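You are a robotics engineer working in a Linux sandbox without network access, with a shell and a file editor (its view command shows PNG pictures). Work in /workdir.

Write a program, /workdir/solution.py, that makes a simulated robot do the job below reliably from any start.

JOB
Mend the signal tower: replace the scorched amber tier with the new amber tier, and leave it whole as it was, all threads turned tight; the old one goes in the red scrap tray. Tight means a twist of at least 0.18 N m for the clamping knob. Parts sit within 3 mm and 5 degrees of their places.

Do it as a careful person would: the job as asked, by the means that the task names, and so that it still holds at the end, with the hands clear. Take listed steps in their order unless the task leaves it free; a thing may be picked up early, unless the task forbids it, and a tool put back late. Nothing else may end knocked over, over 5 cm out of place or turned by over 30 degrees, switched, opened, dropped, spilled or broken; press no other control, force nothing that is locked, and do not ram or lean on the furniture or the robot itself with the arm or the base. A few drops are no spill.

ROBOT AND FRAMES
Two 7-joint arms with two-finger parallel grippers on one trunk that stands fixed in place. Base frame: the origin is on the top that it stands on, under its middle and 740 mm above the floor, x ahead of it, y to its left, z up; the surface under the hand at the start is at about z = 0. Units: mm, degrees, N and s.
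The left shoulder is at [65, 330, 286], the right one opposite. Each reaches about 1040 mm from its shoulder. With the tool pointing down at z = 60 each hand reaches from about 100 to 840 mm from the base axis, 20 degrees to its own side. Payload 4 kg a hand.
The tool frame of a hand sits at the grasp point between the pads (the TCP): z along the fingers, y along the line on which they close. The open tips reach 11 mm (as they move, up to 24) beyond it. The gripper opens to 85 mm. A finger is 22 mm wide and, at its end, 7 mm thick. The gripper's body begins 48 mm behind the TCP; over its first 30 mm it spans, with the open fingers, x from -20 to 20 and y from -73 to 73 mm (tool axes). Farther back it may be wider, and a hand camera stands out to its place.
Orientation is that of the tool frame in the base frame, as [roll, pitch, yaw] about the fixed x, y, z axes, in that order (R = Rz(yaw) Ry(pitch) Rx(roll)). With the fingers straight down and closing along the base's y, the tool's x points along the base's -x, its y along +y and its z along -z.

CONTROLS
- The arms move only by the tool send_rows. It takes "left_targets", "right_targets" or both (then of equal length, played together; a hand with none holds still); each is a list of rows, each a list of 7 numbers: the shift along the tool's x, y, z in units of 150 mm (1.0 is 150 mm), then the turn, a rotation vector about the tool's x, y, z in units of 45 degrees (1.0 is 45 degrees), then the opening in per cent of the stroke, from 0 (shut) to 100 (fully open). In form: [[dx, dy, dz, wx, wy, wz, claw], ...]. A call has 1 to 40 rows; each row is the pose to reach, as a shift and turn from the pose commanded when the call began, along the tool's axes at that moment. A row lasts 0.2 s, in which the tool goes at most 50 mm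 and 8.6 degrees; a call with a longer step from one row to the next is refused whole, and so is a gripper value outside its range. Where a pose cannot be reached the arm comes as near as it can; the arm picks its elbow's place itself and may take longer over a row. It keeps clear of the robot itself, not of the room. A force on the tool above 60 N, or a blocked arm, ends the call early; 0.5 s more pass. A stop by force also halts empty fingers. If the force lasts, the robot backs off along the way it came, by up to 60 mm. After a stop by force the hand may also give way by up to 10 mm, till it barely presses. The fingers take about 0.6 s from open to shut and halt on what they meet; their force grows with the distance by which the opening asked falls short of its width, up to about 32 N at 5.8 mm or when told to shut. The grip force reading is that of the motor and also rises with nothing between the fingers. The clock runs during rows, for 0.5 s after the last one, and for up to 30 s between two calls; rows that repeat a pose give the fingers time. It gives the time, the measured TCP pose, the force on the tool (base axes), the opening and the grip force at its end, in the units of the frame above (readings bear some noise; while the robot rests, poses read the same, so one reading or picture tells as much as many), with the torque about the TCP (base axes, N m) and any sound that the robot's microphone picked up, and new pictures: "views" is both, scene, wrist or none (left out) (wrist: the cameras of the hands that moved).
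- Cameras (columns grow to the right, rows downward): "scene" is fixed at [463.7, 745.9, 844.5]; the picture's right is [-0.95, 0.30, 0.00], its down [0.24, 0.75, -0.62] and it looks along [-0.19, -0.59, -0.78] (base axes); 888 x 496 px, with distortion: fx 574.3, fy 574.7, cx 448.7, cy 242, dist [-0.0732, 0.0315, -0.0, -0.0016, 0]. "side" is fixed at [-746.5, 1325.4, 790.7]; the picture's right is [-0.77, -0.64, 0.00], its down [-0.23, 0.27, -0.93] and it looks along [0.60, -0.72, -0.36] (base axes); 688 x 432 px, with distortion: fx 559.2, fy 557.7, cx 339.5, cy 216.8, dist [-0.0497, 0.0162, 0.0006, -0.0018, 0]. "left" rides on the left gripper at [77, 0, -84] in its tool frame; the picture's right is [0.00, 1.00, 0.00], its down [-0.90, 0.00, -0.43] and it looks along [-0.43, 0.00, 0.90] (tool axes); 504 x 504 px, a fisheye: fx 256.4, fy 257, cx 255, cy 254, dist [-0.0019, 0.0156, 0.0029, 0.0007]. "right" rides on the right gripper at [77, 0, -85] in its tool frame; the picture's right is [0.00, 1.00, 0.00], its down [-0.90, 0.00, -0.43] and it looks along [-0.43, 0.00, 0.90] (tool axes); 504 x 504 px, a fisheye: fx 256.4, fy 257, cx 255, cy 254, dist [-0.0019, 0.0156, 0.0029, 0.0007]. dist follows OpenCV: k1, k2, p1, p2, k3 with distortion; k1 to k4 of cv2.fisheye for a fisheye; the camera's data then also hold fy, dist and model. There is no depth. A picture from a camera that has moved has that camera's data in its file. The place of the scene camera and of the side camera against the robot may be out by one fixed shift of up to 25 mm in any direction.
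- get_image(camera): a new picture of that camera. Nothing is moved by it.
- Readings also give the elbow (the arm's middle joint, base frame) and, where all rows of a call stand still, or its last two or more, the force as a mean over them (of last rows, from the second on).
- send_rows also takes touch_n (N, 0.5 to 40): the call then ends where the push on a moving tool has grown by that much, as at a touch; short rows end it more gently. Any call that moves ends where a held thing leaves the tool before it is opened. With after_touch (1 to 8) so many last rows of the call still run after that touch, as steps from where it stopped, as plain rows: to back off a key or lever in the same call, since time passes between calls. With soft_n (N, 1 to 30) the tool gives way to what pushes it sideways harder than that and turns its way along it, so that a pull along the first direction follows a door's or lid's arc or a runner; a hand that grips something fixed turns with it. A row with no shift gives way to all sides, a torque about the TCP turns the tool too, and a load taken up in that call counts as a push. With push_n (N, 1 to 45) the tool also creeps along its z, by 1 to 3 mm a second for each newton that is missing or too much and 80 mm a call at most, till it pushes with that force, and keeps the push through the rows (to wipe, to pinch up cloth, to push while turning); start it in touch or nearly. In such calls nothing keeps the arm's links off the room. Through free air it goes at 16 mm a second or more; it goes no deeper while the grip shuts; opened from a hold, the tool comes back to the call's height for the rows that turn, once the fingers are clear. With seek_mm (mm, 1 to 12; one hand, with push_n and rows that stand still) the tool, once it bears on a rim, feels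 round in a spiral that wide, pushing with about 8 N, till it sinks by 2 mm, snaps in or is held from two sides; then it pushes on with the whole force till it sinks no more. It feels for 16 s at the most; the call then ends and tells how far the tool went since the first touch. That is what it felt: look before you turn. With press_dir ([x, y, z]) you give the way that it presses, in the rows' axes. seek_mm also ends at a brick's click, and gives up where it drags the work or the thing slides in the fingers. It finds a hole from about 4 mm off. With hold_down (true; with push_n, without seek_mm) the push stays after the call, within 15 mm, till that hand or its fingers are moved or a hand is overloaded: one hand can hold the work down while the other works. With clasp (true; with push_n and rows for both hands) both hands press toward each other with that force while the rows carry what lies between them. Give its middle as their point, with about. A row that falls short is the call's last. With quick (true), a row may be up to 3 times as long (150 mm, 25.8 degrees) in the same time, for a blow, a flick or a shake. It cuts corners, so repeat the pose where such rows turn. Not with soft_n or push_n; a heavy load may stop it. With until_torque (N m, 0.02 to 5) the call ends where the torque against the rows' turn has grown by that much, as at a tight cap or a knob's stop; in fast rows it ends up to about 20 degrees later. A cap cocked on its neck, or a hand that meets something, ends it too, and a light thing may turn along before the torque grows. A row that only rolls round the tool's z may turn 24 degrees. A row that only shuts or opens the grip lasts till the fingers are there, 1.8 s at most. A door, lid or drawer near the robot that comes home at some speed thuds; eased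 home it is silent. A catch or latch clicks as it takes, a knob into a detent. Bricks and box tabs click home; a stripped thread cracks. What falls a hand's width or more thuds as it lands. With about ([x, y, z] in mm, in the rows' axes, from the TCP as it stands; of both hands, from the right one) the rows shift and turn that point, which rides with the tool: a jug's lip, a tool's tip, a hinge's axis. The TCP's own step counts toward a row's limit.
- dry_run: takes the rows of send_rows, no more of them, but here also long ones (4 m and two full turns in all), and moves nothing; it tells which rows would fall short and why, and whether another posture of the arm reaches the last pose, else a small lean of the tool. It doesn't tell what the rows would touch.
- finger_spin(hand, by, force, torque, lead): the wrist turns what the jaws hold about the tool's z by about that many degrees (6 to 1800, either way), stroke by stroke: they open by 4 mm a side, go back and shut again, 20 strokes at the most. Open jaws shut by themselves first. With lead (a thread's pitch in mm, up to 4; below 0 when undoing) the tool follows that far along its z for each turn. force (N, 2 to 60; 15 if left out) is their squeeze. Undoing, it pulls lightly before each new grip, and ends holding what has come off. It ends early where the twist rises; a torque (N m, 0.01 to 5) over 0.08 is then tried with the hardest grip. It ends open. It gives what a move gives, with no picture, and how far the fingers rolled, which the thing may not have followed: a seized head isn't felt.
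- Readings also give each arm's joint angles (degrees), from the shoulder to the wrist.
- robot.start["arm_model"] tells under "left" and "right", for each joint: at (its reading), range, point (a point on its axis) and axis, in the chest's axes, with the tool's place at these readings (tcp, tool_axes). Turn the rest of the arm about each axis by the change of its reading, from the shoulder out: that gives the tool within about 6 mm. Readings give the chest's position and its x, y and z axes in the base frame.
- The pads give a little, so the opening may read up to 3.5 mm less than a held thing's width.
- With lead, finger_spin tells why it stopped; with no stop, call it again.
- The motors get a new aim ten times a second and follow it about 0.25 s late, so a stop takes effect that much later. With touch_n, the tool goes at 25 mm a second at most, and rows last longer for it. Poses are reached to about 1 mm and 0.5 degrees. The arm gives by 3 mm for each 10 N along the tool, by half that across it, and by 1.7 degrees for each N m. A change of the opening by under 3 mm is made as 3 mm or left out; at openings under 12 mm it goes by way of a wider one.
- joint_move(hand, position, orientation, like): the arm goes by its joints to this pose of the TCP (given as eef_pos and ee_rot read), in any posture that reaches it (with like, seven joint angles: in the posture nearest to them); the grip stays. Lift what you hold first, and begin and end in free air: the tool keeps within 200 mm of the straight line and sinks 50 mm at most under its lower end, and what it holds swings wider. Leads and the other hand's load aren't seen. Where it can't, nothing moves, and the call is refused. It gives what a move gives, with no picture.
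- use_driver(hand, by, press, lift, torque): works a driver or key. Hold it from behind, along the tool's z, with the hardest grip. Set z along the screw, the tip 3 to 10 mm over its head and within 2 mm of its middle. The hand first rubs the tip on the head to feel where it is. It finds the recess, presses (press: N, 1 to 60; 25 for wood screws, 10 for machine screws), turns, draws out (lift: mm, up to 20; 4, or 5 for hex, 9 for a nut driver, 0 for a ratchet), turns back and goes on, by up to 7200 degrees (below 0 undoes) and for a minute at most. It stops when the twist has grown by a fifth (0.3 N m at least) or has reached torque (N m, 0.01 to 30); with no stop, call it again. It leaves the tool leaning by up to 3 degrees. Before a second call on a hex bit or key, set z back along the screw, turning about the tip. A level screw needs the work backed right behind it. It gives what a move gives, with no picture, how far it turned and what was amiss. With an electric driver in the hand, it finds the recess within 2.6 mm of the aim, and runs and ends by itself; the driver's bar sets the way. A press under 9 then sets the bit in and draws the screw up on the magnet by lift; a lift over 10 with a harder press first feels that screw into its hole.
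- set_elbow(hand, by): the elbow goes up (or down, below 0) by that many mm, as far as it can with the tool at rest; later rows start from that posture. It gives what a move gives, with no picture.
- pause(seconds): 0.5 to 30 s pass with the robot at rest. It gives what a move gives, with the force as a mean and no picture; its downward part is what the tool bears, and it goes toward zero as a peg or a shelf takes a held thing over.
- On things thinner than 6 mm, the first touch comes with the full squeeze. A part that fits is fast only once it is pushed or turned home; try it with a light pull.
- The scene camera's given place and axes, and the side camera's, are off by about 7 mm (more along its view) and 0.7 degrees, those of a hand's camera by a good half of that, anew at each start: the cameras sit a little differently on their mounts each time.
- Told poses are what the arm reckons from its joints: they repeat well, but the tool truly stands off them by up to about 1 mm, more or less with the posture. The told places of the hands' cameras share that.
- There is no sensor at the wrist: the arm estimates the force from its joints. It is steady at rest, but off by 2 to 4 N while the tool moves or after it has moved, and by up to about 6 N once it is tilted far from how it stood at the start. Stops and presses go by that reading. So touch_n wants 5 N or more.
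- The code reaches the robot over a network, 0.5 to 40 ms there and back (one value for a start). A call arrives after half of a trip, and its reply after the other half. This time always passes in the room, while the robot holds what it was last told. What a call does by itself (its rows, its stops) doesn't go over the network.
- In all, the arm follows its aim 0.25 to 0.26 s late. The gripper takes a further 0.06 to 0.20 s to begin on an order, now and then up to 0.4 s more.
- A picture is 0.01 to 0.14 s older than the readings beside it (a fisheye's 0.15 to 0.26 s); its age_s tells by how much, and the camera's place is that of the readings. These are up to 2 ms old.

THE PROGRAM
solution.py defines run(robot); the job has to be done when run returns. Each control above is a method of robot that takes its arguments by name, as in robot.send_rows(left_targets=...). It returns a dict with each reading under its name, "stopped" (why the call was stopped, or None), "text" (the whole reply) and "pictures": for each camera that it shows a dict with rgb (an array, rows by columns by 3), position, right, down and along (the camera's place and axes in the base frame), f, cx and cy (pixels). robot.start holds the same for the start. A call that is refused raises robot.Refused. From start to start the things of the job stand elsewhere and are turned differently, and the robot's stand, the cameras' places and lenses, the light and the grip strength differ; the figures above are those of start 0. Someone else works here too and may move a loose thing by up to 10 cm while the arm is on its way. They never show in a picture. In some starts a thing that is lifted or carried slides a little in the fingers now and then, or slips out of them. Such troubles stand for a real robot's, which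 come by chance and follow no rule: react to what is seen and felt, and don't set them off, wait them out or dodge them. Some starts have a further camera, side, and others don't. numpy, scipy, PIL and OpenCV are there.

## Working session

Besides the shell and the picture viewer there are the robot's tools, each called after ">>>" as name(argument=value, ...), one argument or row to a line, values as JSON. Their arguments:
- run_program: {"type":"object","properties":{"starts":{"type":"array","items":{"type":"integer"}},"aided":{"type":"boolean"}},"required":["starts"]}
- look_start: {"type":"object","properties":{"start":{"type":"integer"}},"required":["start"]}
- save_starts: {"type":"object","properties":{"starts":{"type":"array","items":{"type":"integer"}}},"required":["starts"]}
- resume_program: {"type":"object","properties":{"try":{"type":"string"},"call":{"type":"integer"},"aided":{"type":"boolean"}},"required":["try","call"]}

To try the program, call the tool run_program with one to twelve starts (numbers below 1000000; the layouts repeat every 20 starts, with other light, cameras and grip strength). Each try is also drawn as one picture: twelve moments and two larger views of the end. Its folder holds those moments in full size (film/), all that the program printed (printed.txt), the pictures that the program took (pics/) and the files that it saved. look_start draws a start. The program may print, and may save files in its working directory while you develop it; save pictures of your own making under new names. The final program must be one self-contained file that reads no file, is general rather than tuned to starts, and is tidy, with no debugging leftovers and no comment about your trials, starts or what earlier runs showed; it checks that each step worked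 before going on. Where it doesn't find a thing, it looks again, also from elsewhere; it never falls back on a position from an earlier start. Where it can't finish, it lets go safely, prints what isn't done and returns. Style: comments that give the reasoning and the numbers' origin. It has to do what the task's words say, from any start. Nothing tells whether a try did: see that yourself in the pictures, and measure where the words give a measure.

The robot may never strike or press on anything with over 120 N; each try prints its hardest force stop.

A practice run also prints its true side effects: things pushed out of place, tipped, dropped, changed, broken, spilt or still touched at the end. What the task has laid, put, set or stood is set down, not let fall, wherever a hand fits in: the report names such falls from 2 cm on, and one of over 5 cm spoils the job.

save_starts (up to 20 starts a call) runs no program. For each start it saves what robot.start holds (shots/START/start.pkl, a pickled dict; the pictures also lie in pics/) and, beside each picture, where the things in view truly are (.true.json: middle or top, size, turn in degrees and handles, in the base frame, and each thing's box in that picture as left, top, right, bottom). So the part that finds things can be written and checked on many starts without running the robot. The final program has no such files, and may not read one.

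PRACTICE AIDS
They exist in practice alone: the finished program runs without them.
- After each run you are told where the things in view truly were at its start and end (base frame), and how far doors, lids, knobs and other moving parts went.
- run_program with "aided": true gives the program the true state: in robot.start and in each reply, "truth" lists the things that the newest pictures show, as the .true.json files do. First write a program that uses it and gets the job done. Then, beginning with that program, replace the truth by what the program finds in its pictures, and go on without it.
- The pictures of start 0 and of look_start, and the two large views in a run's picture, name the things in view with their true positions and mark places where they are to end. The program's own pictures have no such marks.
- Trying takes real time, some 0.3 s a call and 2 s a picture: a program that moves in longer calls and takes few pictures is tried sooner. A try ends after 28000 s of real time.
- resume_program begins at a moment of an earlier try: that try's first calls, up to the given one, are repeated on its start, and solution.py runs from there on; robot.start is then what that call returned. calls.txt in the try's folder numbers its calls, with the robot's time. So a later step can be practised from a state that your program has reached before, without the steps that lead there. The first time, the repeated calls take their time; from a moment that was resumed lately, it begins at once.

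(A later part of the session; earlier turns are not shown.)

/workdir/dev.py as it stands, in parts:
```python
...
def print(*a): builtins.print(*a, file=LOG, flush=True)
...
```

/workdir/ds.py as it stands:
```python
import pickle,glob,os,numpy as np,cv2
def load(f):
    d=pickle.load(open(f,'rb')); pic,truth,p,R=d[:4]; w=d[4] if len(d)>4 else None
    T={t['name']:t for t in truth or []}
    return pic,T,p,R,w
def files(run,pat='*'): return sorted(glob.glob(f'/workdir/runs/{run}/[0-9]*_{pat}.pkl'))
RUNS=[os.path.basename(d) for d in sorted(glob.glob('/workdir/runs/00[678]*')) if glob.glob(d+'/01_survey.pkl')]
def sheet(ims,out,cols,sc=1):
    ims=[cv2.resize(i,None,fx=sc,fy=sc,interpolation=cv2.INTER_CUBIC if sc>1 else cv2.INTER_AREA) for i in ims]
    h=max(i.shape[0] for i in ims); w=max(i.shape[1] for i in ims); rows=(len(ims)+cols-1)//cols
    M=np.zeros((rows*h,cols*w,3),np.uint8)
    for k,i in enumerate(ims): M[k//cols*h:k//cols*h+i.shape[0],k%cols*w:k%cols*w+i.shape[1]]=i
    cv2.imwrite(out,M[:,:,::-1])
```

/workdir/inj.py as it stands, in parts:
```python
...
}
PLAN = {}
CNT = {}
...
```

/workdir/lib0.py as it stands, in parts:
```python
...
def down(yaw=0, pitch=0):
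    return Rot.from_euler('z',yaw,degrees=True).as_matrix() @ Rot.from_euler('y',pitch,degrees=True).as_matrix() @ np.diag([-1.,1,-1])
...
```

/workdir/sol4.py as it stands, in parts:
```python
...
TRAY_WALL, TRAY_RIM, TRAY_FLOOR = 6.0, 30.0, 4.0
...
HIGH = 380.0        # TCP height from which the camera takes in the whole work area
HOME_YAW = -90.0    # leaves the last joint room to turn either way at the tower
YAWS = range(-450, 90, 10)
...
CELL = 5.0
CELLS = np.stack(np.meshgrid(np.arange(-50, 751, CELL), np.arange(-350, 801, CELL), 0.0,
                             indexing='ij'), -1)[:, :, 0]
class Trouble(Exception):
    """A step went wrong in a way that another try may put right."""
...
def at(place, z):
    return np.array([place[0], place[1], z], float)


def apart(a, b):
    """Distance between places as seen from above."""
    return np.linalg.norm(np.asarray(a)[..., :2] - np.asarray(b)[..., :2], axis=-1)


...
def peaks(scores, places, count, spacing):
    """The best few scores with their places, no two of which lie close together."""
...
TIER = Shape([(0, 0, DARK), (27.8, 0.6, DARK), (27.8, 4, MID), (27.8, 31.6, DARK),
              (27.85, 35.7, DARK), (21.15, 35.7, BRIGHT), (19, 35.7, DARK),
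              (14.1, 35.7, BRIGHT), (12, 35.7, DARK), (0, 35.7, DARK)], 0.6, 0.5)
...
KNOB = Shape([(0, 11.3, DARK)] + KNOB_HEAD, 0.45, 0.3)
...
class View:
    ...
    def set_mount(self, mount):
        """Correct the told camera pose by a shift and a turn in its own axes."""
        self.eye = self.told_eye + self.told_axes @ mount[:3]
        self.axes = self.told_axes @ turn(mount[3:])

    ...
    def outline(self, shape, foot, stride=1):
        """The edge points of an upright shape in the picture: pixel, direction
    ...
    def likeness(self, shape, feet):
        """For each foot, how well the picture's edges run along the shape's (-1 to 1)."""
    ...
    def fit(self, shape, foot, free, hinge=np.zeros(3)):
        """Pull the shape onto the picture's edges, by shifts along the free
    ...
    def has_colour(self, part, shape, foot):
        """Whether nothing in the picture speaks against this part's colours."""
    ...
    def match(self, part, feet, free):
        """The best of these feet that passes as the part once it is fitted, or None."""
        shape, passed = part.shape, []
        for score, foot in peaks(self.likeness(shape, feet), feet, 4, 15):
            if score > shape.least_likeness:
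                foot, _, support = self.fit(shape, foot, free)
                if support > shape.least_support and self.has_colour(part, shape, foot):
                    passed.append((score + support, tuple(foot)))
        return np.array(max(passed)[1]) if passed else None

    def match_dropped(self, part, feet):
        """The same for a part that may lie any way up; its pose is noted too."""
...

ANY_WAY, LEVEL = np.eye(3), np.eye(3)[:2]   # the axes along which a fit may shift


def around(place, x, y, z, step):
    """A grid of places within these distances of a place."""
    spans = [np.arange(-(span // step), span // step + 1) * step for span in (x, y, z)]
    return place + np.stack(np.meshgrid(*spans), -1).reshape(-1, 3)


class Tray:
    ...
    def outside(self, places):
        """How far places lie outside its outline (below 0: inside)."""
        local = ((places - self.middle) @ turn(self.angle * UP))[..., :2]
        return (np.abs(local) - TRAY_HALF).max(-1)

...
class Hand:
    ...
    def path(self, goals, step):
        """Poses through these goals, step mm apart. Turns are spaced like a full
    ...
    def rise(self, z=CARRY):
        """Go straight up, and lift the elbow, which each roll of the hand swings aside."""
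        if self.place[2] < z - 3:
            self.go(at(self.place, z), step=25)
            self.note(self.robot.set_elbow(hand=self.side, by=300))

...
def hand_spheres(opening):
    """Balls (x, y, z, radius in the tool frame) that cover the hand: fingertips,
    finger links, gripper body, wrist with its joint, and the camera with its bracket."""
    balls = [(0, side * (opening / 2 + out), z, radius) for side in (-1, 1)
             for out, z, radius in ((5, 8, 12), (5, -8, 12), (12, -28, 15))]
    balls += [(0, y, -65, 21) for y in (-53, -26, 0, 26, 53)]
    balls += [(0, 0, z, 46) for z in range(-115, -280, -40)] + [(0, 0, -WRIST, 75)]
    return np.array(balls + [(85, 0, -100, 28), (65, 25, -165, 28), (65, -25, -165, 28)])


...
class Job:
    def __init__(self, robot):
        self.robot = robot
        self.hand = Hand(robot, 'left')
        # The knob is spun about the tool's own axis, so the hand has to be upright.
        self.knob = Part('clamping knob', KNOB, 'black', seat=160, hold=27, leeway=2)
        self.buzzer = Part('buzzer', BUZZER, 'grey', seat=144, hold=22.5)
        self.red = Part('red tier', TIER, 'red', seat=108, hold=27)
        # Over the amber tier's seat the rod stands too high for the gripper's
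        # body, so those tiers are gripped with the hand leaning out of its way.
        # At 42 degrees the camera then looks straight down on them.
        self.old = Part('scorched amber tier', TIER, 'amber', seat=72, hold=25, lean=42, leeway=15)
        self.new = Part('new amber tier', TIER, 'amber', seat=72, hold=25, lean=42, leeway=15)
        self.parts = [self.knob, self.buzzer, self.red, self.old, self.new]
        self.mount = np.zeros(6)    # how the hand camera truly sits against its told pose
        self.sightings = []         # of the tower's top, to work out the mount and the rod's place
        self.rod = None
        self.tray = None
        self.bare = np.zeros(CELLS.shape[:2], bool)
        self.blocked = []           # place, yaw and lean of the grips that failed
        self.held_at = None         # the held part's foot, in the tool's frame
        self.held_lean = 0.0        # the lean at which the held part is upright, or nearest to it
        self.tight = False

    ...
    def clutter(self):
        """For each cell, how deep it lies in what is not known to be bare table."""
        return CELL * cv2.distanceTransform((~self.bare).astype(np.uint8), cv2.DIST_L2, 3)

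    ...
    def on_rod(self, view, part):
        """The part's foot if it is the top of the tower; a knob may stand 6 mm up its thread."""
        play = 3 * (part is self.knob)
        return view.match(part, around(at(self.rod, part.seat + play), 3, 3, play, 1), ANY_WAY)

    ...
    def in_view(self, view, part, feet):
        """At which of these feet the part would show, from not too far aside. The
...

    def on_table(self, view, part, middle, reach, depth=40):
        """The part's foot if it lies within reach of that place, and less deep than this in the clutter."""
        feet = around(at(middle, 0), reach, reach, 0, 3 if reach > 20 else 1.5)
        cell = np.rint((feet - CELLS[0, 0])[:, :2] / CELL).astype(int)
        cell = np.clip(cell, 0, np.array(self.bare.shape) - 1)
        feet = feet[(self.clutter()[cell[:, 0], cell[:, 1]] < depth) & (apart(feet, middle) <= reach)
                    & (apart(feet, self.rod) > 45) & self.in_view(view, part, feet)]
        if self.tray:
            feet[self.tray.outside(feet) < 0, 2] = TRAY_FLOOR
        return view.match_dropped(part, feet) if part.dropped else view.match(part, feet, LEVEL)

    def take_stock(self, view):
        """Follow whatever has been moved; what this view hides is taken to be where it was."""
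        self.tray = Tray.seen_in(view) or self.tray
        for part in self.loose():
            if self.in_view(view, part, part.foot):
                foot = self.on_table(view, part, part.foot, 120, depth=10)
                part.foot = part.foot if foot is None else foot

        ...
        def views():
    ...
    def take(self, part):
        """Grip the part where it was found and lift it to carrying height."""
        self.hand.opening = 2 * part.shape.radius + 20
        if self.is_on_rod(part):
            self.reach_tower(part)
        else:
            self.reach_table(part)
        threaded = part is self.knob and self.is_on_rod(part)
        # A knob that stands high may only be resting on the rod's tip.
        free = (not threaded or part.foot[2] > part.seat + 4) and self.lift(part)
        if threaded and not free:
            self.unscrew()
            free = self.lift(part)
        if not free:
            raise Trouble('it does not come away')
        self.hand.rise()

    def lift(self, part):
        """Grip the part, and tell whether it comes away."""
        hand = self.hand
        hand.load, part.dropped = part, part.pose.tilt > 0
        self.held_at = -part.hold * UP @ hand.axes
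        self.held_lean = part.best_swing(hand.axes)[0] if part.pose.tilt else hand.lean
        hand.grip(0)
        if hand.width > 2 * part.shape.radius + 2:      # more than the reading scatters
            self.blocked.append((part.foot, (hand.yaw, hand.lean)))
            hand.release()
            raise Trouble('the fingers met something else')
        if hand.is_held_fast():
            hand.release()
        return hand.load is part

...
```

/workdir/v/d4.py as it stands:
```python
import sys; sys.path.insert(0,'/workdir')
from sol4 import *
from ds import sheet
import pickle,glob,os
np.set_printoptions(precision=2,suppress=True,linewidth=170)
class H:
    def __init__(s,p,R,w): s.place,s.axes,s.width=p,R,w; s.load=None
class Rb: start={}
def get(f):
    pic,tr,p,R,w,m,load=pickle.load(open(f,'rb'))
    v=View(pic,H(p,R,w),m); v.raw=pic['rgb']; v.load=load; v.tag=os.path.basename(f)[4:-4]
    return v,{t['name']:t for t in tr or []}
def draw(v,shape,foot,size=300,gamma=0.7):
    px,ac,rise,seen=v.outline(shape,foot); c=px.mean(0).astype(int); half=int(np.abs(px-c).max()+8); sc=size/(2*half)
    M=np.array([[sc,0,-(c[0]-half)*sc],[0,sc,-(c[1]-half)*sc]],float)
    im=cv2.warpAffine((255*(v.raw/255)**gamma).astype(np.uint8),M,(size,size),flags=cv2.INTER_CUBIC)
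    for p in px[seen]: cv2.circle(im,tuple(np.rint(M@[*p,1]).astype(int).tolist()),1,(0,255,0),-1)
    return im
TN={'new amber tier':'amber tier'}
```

```bash
cd /workdir && python3 - <<'E'
s=open('sol4.py').read()
def rep(a,b):
    global s
    assert s.count(a)==1,(s.count(a),a)
    s=s.replace(a,b)
rep("""ANY_WAY, LEVEL = np.eye(3), np.eye(3)[:2]   # the axes along which a fit may shift
""","""# The axes along which a fit may shift. On the table it gives a little in height
# too, as the camera's own height may be 2 mm off, which shows from close by.
ANY_WAY, LEVEL = np.eye(3), np.diag([1, 1, 0.2])
""")
i=s.index("    def on_table("); j=s.index("    def take_stock(")
s=s[:i]+'''    def grounded(self, places):
        """The points of the table, or of the tray's floor, under these places."""
        places = places * [1, 1, 0]
        if self.tray:
            places[..., 2] = TRAY_FLOOR * (self.tray.outside(places) < 0)
        return places

    def on_table(self, view, part, middle, reach, depth=40):
        """The part's foot if it lies within reach of that place, and less deep than this in the clutter."""
        feet = self.grounded(around(middle, reach, reach, 0, 3 if reach > 20 else 1.5))
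        cell = np.rint((feet - CELLS[0, 0])[:, :2] / CELL).astype(int)
        cell = np.clip(cell, 0, np.array(self.bare.shape) - 1)
        # Where grips have failed, something else may look like the part; that counts as clutter too.
        doubt = self.clutter()[cell[:, 0], cell[:, 1]] + sum(5 * (apart(feet, place) < 20) for place, _ in self.blocked)
        feet = feet[(doubt < depth) & (apart(feet, middle) <= reach) & (feet[:, 0] > NEAREST)
                    & (apart(feet, self.rod) > 45) & self.in_view(view, part, feet)]
        foot = view.match_dropped(part, feet) if part.dropped else view.match(part, feet, LEVEL)
        return None if foot is None else self.grounded(foot)

'''+s[j:]
rep("""HOME_YAW = -90.0 ""","""NEAREST = 80.0      # the hand gets down to the table only this far ahead of the trunk's axis
HOME_YAW = -90.0 """)
rep("""        if hand.width > 2 * part.shape.radius + 2:      # more than the reading scatters
""","""        # It is held by its rim or by its faces; the opening reads from 3.5 mm less to 1.5 mm more.
        if not any(-4 < hand.width - size < slack for size, slack in ((2 * part.shape.radius, 2), (part.shape.height, 1.5))):
""") if False else None
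rep("""        if hand.width > 2 * part.shape.radius + 2:      # more than the reading scatters
""","""        # By its rim or by its faces, the opening reads up to 3.5 mm less than its size, but hardly more.
        if hand.width > 2 * part.shape.radius + 2 or part.shape.height + 1.5 < hand.width < 2 * part.shape.radius - 5:
""")
rep("""            raise Trouble('it does not come away')
        self.hand.rise()
""","""            raise Trouble('it does not come away')
        self.blocked.clear()
        self.hand.rise()
""")
rep("""    \"\"\"Balls (x, y, z, radius in the tool frame) that cover the hand: fingertips,
    finger links, gripper body, wrist with its joint, and the camera with its bracket.\"\"\"
    balls = [(0, side * (opening / 2 + out), z, radius) for side in (-1, 1)
             for out, z, radius in ((5, 8, 12), (5, -8, 12), (12, -28, 15))]
""","""    \"\"\"Balls (x, y, z, radius in the tool frame) that cover the hand: the fingertips and their
    way as they shut, finger links, gripper body, wrist with its joint, and the camera with its bracket.\"\"\"
    balls = [(0, side * (opening / 2 + out), z, radius) for side in (-1, 1)
             for out, z, radius in ((-15, 8, 12), (5, 8, 12), (5, -8, 12), (12, -28, 15))]
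""")
rep("self.blocked = []           # place, yaw and lean of the grips that failed","self.blocked = []           # place, yaw and lean of the grips that failed since the last good one")
open('sol4.py','w').write(s)
E
python3 -c "import sol4"; grep -n "def on_table" -A14 sol4.py; cd v; cat > g23.py <<'E'
from d4 import *
import collections,re
from multiprocessing import Pool
cv2.setNumThreads(1)
J=Job(Rb); P={TN.get(p.name,p.name):p for p in J.parts}
def one(f):
    d=pickle.load(open(f,'rb'))
    if not d[1] or d[6]: return []
    v,tr=get(f)
    if 'green tier' not in tr: rod=None
    S=[(t['centre'][2],n) for n,t in tr.items() if n in P and t['centre'][2]>80 and apart(t['centre'],v.tool)<20]
    if not S: return []
    n=max(S)[1]; t=tr[n]; p=P[n]
    if 2<t['tilt']<178 or abs(t['centre'][2]-p.seat-p.shape.height/2)>7: return []
    play=3*(p is J.knob); near=around(at(t['centre'],p.seat+play),3,3,play,1)
    sc=v.likeness(p.shape,near); ft,_,sup=v.fit(p.shape,near[sc.argmax()],ANY_WAY)
    return [(n,'tower' in f,sc.max(),sup,ft[2]-p.seat,v.has_colour(p,p.shape,ft),f[14:])]
if __name__=='__main__':
    F=[f for f in sorted(glob.glob('/workdir/runs/0[34]*/*.pkl')) if 'views' in f or 'reach_tower' in f]
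    with Pool(2) as Q: R=sum(Q.map(one,F,16),[])
    G=collections.defaultdict(list)
    for r in R: G[r[:2]].append(r[2:6])
    for k in sorted(G):
        a=np.array(G[k],float); q=lambda c,ps: '/'.join('%.2f'%x for x in np.percentile(a[:,c],ps))
        print(k,len(a),'score',q(0,[0,2,50]),'sup',q(1,[0,2,50]),'dz',q(2,[0,2,50,98,100]),'col',a[:,3].mean().round(3),'limits',P[k[0]].shape.least_likeness,P[k[0]].shape.least_support)
    for r in R:
        s=P[r[0]].shape
        if r[2]<s.least_likeness+.05 or r[3]<s.least_support+.05 or not r[5]: print(r)
E
python3 g23.py | cut -c1-200 | head -40
```

```text
788:    def on_table(self, view, part, middle, reach, depth=40):
789-        """The part's foot if it lies within reach of that place, and less deep than this in the clutter."""
790-        feet = self.grounded(around(middle, reach, reach, 0, 3 if reach > 20 else 1.5))
791-        cell = np.rint((feet - CELLS[0, 0])[:, :2] / CELL).astype(int)
792-        cell = np.clip(cell, 0, np.array(self.bare.shape) - 1)
793-        # Where grips have failed, something else may look like the part; that counts as clutter too.
794-        doubt = self.clutter()[cell[:, 0], cell[:, 1]] + sum(5 * (apart(feet, place) < 20) for place, _ in self.blocked)
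795-        feet = feet[(doubt < depth) & (apart(feet, middle) <= reach) & (feet[:, 0] > NEAREST)
796-                    & (apart(feet, self.rod) > 45) & self.in_view(view, part, feet)]
797-        foot = view.match_dropped(part, feet) if part.dropped else view.match(part, feet, LEVEL)
798-        return None if foot is None else self.grounded(foot)
799-
800-    def take_stock(self, view):
801-        """Follow whatever has been moved; what this view hides is taken to be where it was."""
802-        self.tray = Tray.seen_in(view) or self.tray
('amber tier', False) 84 score 0.80/0.80/0.93 sup 0.80/0.83/1.00 dz -2.40/-1.92/-0.96/-0.49/-0.37 col 1.0 limits 0.6 0.5
('amber tier', True) 1 score 0.96/0.96/0.96 sup 0.99/0.99/0.99 dz -0.24/-0.24/-0.24/-0.24/-0.24 col 1.0 limits 0.6 0.5
('buzzer', False) 163 score 0.44/0.47/0.58 sup 0.38/0.41/0.63 dz -2.01/-1.49/0.01/1.87/6.21 col 1.0 limits 0.4 0.38
('buzzer', True) 69 score 0.53/0.54/0.62 sup 0.54/0.56/0.68 dz -1.24/-1.12/-0.46/0.19/0.31 col 1.0 limits 0.4 0.38
('clamping knob', False) 128 score 0.65/0.67/0.73 sup 0.29/0.31/0.57 dz -0.42/-0.39/0.94/8.49/9.09 col 1.0 limits 0.45 0.3
('clamping knob', True) 75 score 0.64/0.65/0.68 sup 0.43/0.45/0.51 dz -1.69/-1.24/-0.44/5.51/5.74 col 1.0 limits 0.45 0.3
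('red tier', False) 155 score 0.84/0.87/0.90 sup 0.75/0.81/0.85 dz -2.11/-1.38/-0.82/-0.40/-0.20 col 1.0 limits 0.6 0.5
('red tier', True) 70 score 0.77/0.77/0.82 sup 0.74/0.75/0.82 dz -0.97/-0.93/-0.36/0.09/0.25 col 1.0 limits 0.6 0.5
('scorched amber tier', False) 71 score 0.81/0.91/0.93 sup 0.80/0.99/1.00 dz -1.94/-1.89/-1.06/-0.46/-0.37 col 1.0 limits 0.6 0.5
('scorched amber tier', True) 70 score 0.89/0.89/0.95 sup 0.94/0.95/1.00 dz -1.07/-1.03/-0.42/-0.01/0.14 col 1.0 limits 0.6 0.5
('buzzer', False, np.float64(0.4843911217736042), np.float64(0.41263535787474437), np.float64(0.9911799018289571), np.True_, '037_start60001/044_views.pkl')
('buzzer', False, np.float64(0.4706407822239637), np.float64(0.4065639283346093), np.float64(3.5045600494492533), np.True_, '037_start60010/051_views.pkl')
('buzzer', False, np.float64(0.43967269010361565), np.float64(0.39247569482902), np.float64(6.2089190226606945), np.True_, '037_start60010/052_views.pkl')
('clamping knob', False, np.float64(0.6581758041885041), np.float64(0.3161259219851545), np.float64(4.0578603856111215), np.True_, '039_start60208/008_views.pkl')
('clamping knob', False, np.float64(0.751960277959764), np.float64(0.301945181896812), np.float64(5.160798246093094), np.True_, '040_start60308/008_views.pkl')
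('buzzer', False, np.float64(0.5434747586932508), np.float64(0.4202959833003707), np.float64(0.007083396653570162), np.True_, '040_start60310/011_views.pkl')
('buzzer', False, np.float64(0.5358875755528097), np.float64(0.40663937504949244), np.float64(0.9363221782158746), np.True_, '040_start60310/015_views.pkl')
('buzzer', False, np.float64(0.5152043049409569), np.float64(0.417081173951343), np.float64(1.1404351373501527), np.True_, '040_start60310/019_views.pkl')
('buzzer', False, np.float64(0.49928434690336754), np.float64(0.38453386210593854), np.float64(-0.023406174067503116), np.True_, '040_start60310/043_views.pkl')
('clamping knob', False, np.float64(0.705604411144077), np.float64(0.3055059760174853), np.float64(8.538901195176265), np.True_, '042_start60514/061_views.pkl')
('clamping knob', False, np.float64(0.6694898678577326), np.float64(0.2861804368675396), np.float64(6.746777327334058), np.True_, '042_start60515/008_views.pkl')
```

```bash
cd /workdir/v && cat > g24.py <<'E'
from d4 import *
J=Job(Rb); p=J.knob; R=[]
for f in sorted(glob.glob('/workdir/runs/0[34]*/*views.pkl')):
    d=pickle.load(open(f,'rb'))
    if not d[1] or d[6]: continue
    t=[t for t in d[1] if t['name']=='clamping knob']
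    if not t or t[0]['centre'][2]<170 or t[0]['tilt']>3 or apart(t[0]['centre'],d[2])>20: continue
    v,tr=get(f); t=t[0]
    near=around(at(t['centre'],163),3,3,3,1); sc=v.likeness(KNOB,near); f0=near[sc.argmax()]
    r=[v.fit(KNOB,f0,fr) for fr in (ANY_WAY,np.diag([1,1,.2]))]
    R.append((t['centre'][2]-172,f0[2]-160,r[0][0][2]-160,r[0][2],r[1][0][2]-160,r[1][2],v.tool[2],f,v,r[0][0]))
a=np.array([r[:7] for r in R]); s=a[:,0]<1.5
print(len(a),s.sum()); 
for c,n in ((1,'grid dz'),(2,'dz'),(3,'sup'),(4,'dz.2'),(5,'sup.2')): print(n,np.percentile(a[s,c],[0,5,25,50,75,90,95,100]), 'raised',a[~s,c])
W=sorted([r for r in R if r[0]<1.5],key=lambda r:-r[2])[:12]
for r in W: print(np.array(r[:7]),r[7][14:])
cv2.imwrite('o.png',np.vstack([np.hstack([draw(r[8],KNOB,r[9],216) for r in W[i:i+6]]) for i in (0,6)])[...,::-1])
E
python3 g24.py
```

```text
128 125
grid dz [0. 0. 1. 2. 3. 4. 5. 6.] raised [6. 6. 6.]
dz [-0.42 -0.22  0.54  0.92  1.24  1.67  3.62  9.09] raised [6.03 6.24 6.33]
sup [0.29 0.43 0.55 0.57 0.6  0.62 0.63 0.65] raised [0.61 0.54 0.53]
dz.2 [-0.12 -0.01  0.75  1.68  2.65  3.5   4.4   5.46] raised [5.98 6.07 6.1 ]
sup.2 [0.19 0.35 0.47 0.54 0.57 0.6  0.61 0.66] raised [0.6  0.54 0.51]
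[  0.     1.     9.09   0.36   1.1    0.2  224.7 ] 037_start60008/008_views.pkl
[  0.     2.     8.65   0.44   2.31   0.2  225.4 ] 040_start60307/008_views.pkl
[  0.     2.     8.54   0.31   1.79   0.52 224.8 ] 042_start60514/061_views.pkl
[  0.     2.     8.44   0.38   1.49   0.45 224.7 ] 039_start60203/008_views.pkl
[  0.     1.     6.75   0.29   1.32   0.19 225.2 ] 042_start60515/008_views.pkl
[  0.     3.     5.16   0.3    2.38   0.47 225.4 ] 040_start60308/008_views.pkl
[  0.     1.     4.06   0.32   0.94   0.56 225.5 ] 039_start60208/008_views.pkl
[  0.     5.     1.88   0.63   4.4    0.48 225.5 ] 042_start60515/062_views.pkl
[  0.     4.     1.76   0.61   3.45   0.56 224.7 ] 041_start60405/008_views.pkl
[  0.     6.     1.75   0.57   5.46   0.37 224.9 ] 039_start60204/062_views.pkl
[  0.     3.     1.74   0.55   2.65   0.49 225.4 ] 039_start60211/065_views.pkl
[  0.     3.     1.72   0.59   2.65   0.57 225.3 ] 037_start60005/050_views.pkl
```

View /workdir/v/o.png

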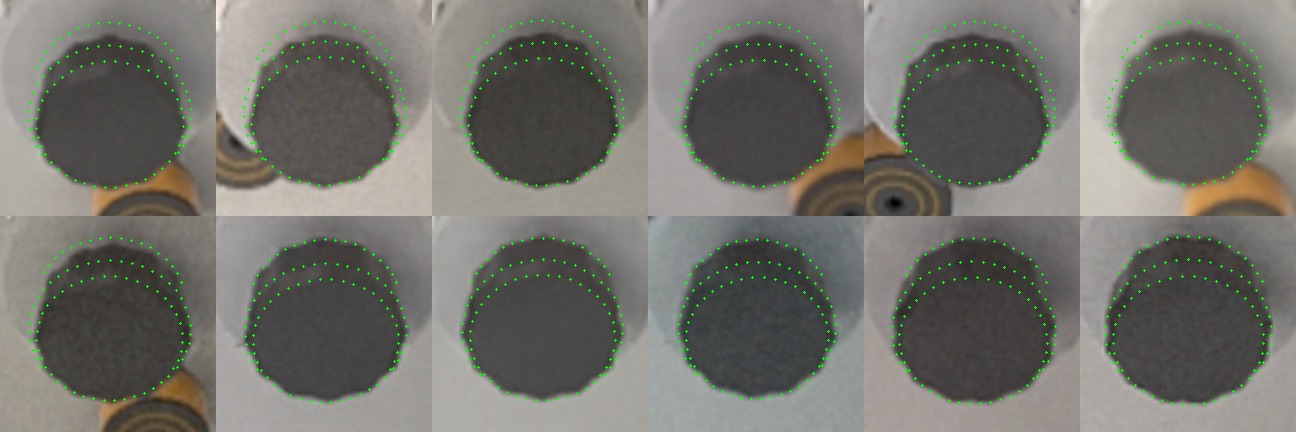

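```bash
cd /workdir/v && cat > g25.py <<'E'
from d4 import *
from multiprocessing import Pool
cv2.setNumThreads(1)
J=Job(Rb); p=J.knob
def one(f):
    d=pickle.load(open(f,'rb'))
    if not d[1] or d[6]: return
    t=[t for t in d[1] if t['name']=='clamping knob']
    if not t or t[0]['centre'][2]<170 or t[0]['tilt']>3 or apart(t[0]['centre'],d[2])>90: return
    v,tr=get(f); t=t[0]; true=at(t['centre'],t['centre'][2]-12.3)
    sv='survey' in f
    if sv: v.set_mount(pickle.load(open(sorted(glob.glob(os.path.dirname(f)+'/*.pkl'))[-1],'rb'))[5])
    near=around(at(true,160)+[.5,-.7,0],16,16,16,2) if sv else around(at(true,163),3,3,3,1)
    sc=v.likeness(KNOB,near); out=[]
    for n,sp in ((1,15),(4,2),(4,3),(6,2.5)):
        C=[(s,)+v.fit(KNOB,ft,ANY_WAY) for s,ft in peaks(sc,near,n,sp)]
        b=max(C,key=lambda c:c[0]+c[3]); b2=max(C,key=lambda c:c[3])
        out.append((b[1][2]-true[2],b[3],b2[1][2]-true[2],b2[3]))
    return ('survey' if sv else 'tower' if 'tower' in f else 'views'),out
if __name__=='__main__':
    F=[f for f in sorted(glob.glob('/workdir/runs/0[34]*/*.pkl')) if any(k in f for k in('views','survey','reach_tower'))]
    with Pool(2) as Q: R=[r for r in Q.map(one,F,8) if r]
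    for k in ('survey','views','tower'):
        a=np.array([r[1] for r in R if r[0]==k]); print(k,len(a))
        for i in range(4): print('  ',i,'sum: |dz|>3.5',(np.abs(a[:,i,0])>3.5).sum(),'>6',(np.abs(a[:,i,0])>6).sum(),'minsup %.2f'%a[:,i,1].min(),' sup only:',(np.abs(a[:,i,2])>3.5).sum(),(np.abs(a[:,i,2])>6).sum(),'minsup %.2f'%a[:,i,3].min())
E
time python3 g25.py
```

```text
survey 357
   0 sum: |dz|>3.5 54 >6 27 minsup 0.29  sup only: 54 27 minsup 0.29
   1 sum: |dz|>3.5 6 >6 1 minsup 0.39  sup only: 6 1 minsup 0.39
   2 sum: |dz|>3.5 4 >6 0 minsup 0.50  sup only: 6 0 minsup 0.50
   3 sum: |dz|>3.5 2 >6 0 minsup 0.51  sup only: 1 0 minsup 0.51
views 130
   0 sum: |dz|>3.5 7 >6 5 minsup 0.29  sup only: 7 5 minsup 0.29
   1 sum: |dz|>3.5 0 >6 0 minsup 0.46  sup only: 0 0 minsup 0.46
   2 sum: |dz|>3.5 0 >6 0 minsup 0.42  sup only: 0 0 minsup 0.46
   3 sum: |dz|>3.5 0 >6 0 minsup 0.42  sup only: 0 0 minsup 0.47
tower 75
   0 sum: |dz|>3.5 0 >6 0 minsup 0.43  sup only: 0 0 minsup 0.43
   1 sum: |dz|>3.5 0 >6 0 minsup 0.43  sup only: 0 0 minsup 0.44
   2 sum: |dz|>3.5 0 >6 0 minsup 0.43  sup only: 0 0 minsup 0.44
   3 sum: |dz|>3.5 0 >6 0 minsup 0.43  sup only: 0 0 minsup 0.44
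real	1m13.100s
user	2m13.608s
sys	0m7.536s
```

```bash
cd /workdir && python3 - <<'E'
s=open('sol4.py').read()
def rep(a,b):
    global s
    assert s.count(a)==1,(s.count(a),a)
    s=s.replace(a,b)
rep("""        for score, foot in peaks(self.likeness(shape, feet), feet, 4, 15):
""","""        # With its range left open a fit may lock onto the wrong circles, so it then starts from close rivals.
        for score, foot in peaks(self.likeness(shape, feet), feet, 6, 15 if free is LEVEL else 2.5):
""")
open('sol4.py','w').write(s)
E
cd v; cat > g26.py <<'E'
from d4 import *
import collections
from multiprocessing import Pool
cv2.setNumThreads(1)
J=Job(Rb); P={TN.get(p.name,p.name):p for p in J.parts}
def one(f):
    d=pickle.load(open(f,'rb'))
    if not d[1] or d[6]: return []
    v,tr=get(f)
    S=[(t['centre'][2],n) for n,t in tr.items() if 'centre' in t and t['centre'][2]>50 and apart(t['centre'],v.tool)<8]
    if not S: return []
    n=max(S)[1]; t=tr[n]
    if 2<t['tilt']<178: return []
    J.rod=at(t['centre'],0); out=[]
    nxt={'green tier':['amber tier'],'scorched amber tier':['red tier'],'amber tier':['red tier'],'red tier':['buzzer'],'buzzer':['clamping knob'],'clamping knob':[]}.get(n,[])
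    for m in nxt+[n]*(n in P):
        ft=J.on_rod(v,P[m]); out.append((n,m,None if ft is None else ft[2]-(t['centre'][2]-P[m].shape.height/2),f[14:]))
    return out
if __name__=='__main__':
    F=[f for f in sorted(glob.glob('/workdir/runs/0[34]*/*.pkl')) if 'views' in f or 'reach_tower' in f]
    with Pool(2) as Q: R=sum(Q.map(one,F,16),[])
    G=collections.defaultdict(list)
    for r in R: G[r[:2]].append(r)
    for k,a in sorted(G.items()):
        z=[r[2] for r in a if r[2] is not None]
        print(k,len(a),'found',len(z),np.percentile(z,[0,50,100]) if z else '', [r[3] for r in a if (r[2] is None)==(k[0]==k[1])][:5])
E
time python3 g26.py
```

```text
('amber tier', 'amber tier') 85 found 85 [-2.55 -1.11 -0.39] []
('amber tier', 'red tier') 85 found 1 [4.24 4.24 4.24] ['038_start60106/035_views.pkl']
('buzzer', 'buzzer') 254 found 241 [-3.17 -0.24  6.11] ['041_start60409/010_views.pkl', '041_start60409/011_views.pkl', '041_start60409/019_views.pkl', '041_start60409/020_views.pkl', '041_start60409/030_views.pkl']
('buzzer', 'clamping knob') 254 found 0  []
('clamping knob', 'clamping knob') 203 found 203 [-1.19  0.81  2.38] []
('green tier', 'amber tier') 16 found 0  []
('red tier', 'buzzer') 228 found 0  []
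('red tier', 'red tier') 228 found 225 [-2.26 -0.84  0.1 ] ['041_start60403/049_views.pkl', '041_start60403/050_views.pkl', '041_start60403/051_views.pkl']
('scorched amber tier', 'red tier') 141 found 0  []
('scorched amber tier', 'scorched amber tier') 141 found 141 [-2.09 -0.92 -0.01] []
real	1m2.666s
user	1m49.279s
sys	0m11.463s
```

```bash
cd /workdir/v && python3 - <<'E'
from d4 import *
v,tr=get('/workdir/runs/038_start60106/035_views.pkl')
print({n:(t.get('centre'),t.get('tilt')) for n,t in tr.items() if 'tier' in n or n=='buzzer'},v.tool)
J=Job(Rb); J.rod=at(tr['amber tier']['centre'],0); ft=J.on_rod(v,J.red); print(ft, v.fit(TIER,ft,ANY_WAY), v.likeness(TIER,ft[None]))
im=v.raw.copy()
px,ac,rise,seen=v.outline(TIER,ft)
for q in px[seen]: cv2.circle(im,tuple(np.rint(q).astype(int).tolist()),1,(0,255,0),-1)
cv2.imwrite('o.png',im[...,::-1])
E
grep -n "#3[3-7]\]" /workdir/runs/038_start60106/log.txt | cut -c1-140
```

```text
{'green tier': ([365.0, 180.0, 54.0], 0), 'amber tier': ([364.0, 180.0, 90.0], 0), 'red tier': ([236.0, 85.0, 18.0], 0), 'buzzer': ([416.0, 45.0, 8.0], 0), 'scorched amber tier': ([366.0, 370.0, 22.0], 0)} [364.2 179.3 225.3]
[364.11 179.2   76.39] (array([364.07, 179.21,  71.17]), np.float64(0.0), np.float64(1.0)) [0.93]
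60:   hand [438s #33] [365.2 180.1 177. ] err [ 0.2  0.1 -1. ] TILT 3 rel [ -0.2   4.5 -31.4] tilt 2.0 lean 42 w 54.0
61:   hand [440s #34] [364.3 179.4 177.1] err [0.3 0.4 0.1] TILT 3 rel [ -0.2   4.2 -31.2] tilt 2.2 lean 42 w 54.0
64:[452s #35] found new amber tier [364.1 179.2  70.6] err [ 0.1 -0.8 -1.4] False
66:[455s #36] found red tier [236.   85.1   0. ] err [-0.   0.1  0. ] False
```

View /workdir/v/o.png

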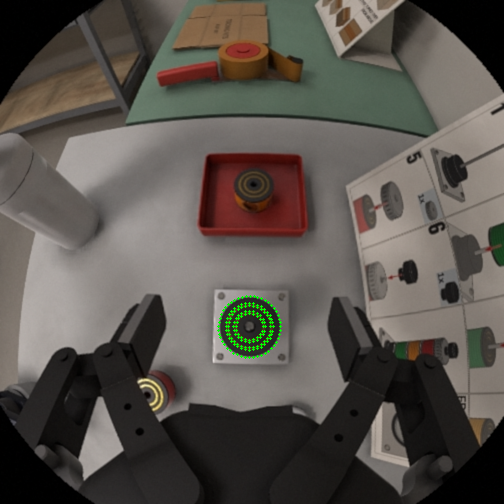

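```bash
cd /workdir && python3 - <<'E'
s=open('sol4.py').read()
def rep(a,b):
    global s
    assert s.count(a)==1,(s.count(a),a)
    s=s.replace(a,b)
rep("""        for score, foot in peaks(self.likeness(shape, feet), feet, 6, 15 if free is LEVEL else 2.5):
            if score > shape.least_likeness:
                foot, _, support = self.fit(shape, foot, free)
                if support > shape.least_support and self.has_colour(part, shape, foot):
""","""        for score, start in peaks(self.likeness(shape, feet), feet, 6, 15 if free is LEVEL else 2.5):
            if score > shape.least_likeness:
                foot, _, support = self.fit(shape, start, free)
                # A fit that slides far has found the next tier down.
                if support > shape.least_support and abs(foot[2] - start[2]) < 12 and self.has_colour(part, shape, foot):
""")
open('sol4.py','w').write(s)
s=open('inj.py').read()
i=s.index(" 60400:"); j=s.index('PLAN = {}')
s=s[:i]+""" 60402: {('drop', 'old', 0): (0, 118, 65)},
 60302: {('drop', 'old', 0): (0, 118, 65)},
 60512: {('drop', 'buzzer', 1): 'mid'},
 60518: {('drop', 'new', 0): 'mid', ('drop', 'knob', 1): 'lift'},
 60603: {('drop', 'knob', 0): 'mid', ('drop', 'red', 1): 'mid'},
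 60604: {('drop', 'red', 0): 'mid', ('drop', 'buzzer', 1): 'mid'},
 60605: {('drop', 'buzzer', 0): 'mid', ('drop', 'new', 0): 'end'},
 60606: {('drop', 'old', 0): (10, 95, 225), ('drop', 'knob', 1): 'mid'},
 60607: {('drop', 'old', 0): (0, 135, 225), ('drop', 'red', 1): 'end'},
 60608: {('drop', 'old', 0): (-5, 60, 225), ('drop', 'buzzer', 1): 'end'},
 60609: {('drop', 'knob', 0): 'end', ('drop', 'new', 0): 'mid'},
 60610: {('drop', 'red', 0): 'mid', ('drop', 'knob', 1): 'end'},
}
"""+s[j:]
open('inj.py','w').write(s)
E
cd v && python3 g26.py | cut -c1-110; cd ..; cp sol4.py v/sol4_043.py; cat sol4.py dev.py inj.py > solution.py; python3 -c "import solution"; rm -f log.txt
```

```text
('amber tier', 'amber tier') 85 found 85 [-2.55 -1.11 -0.39] []
('amber tier', 'red tier') 85 found 0  []
('buzzer', 'buzzer') 254 found 241 [-3.17 -0.24  6.11] ['041_start60409/010_views.pkl', '041_start60409/011_vi
('buzzer', 'clamping knob') 254 found 0  []
('clamping knob', 'clamping knob') 203 found 203 [-1.19  0.81  2.38] []
('green tier', 'amber tier') 16 found 0  []
('red tier', 'buzzer') 228 found 0  []
('red tier', 'red tier') 228 found 225 [-2.26 -0.84  0.1 ] ['041_start60403/049_views.pkl', '041_start60403/05
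('scorched amber tier', 'red tier') 141 found 0  []
('scorched amber tier', 'scorched amber tier') 141 found 141 [-2.09 -0.92 -0.01] []
```

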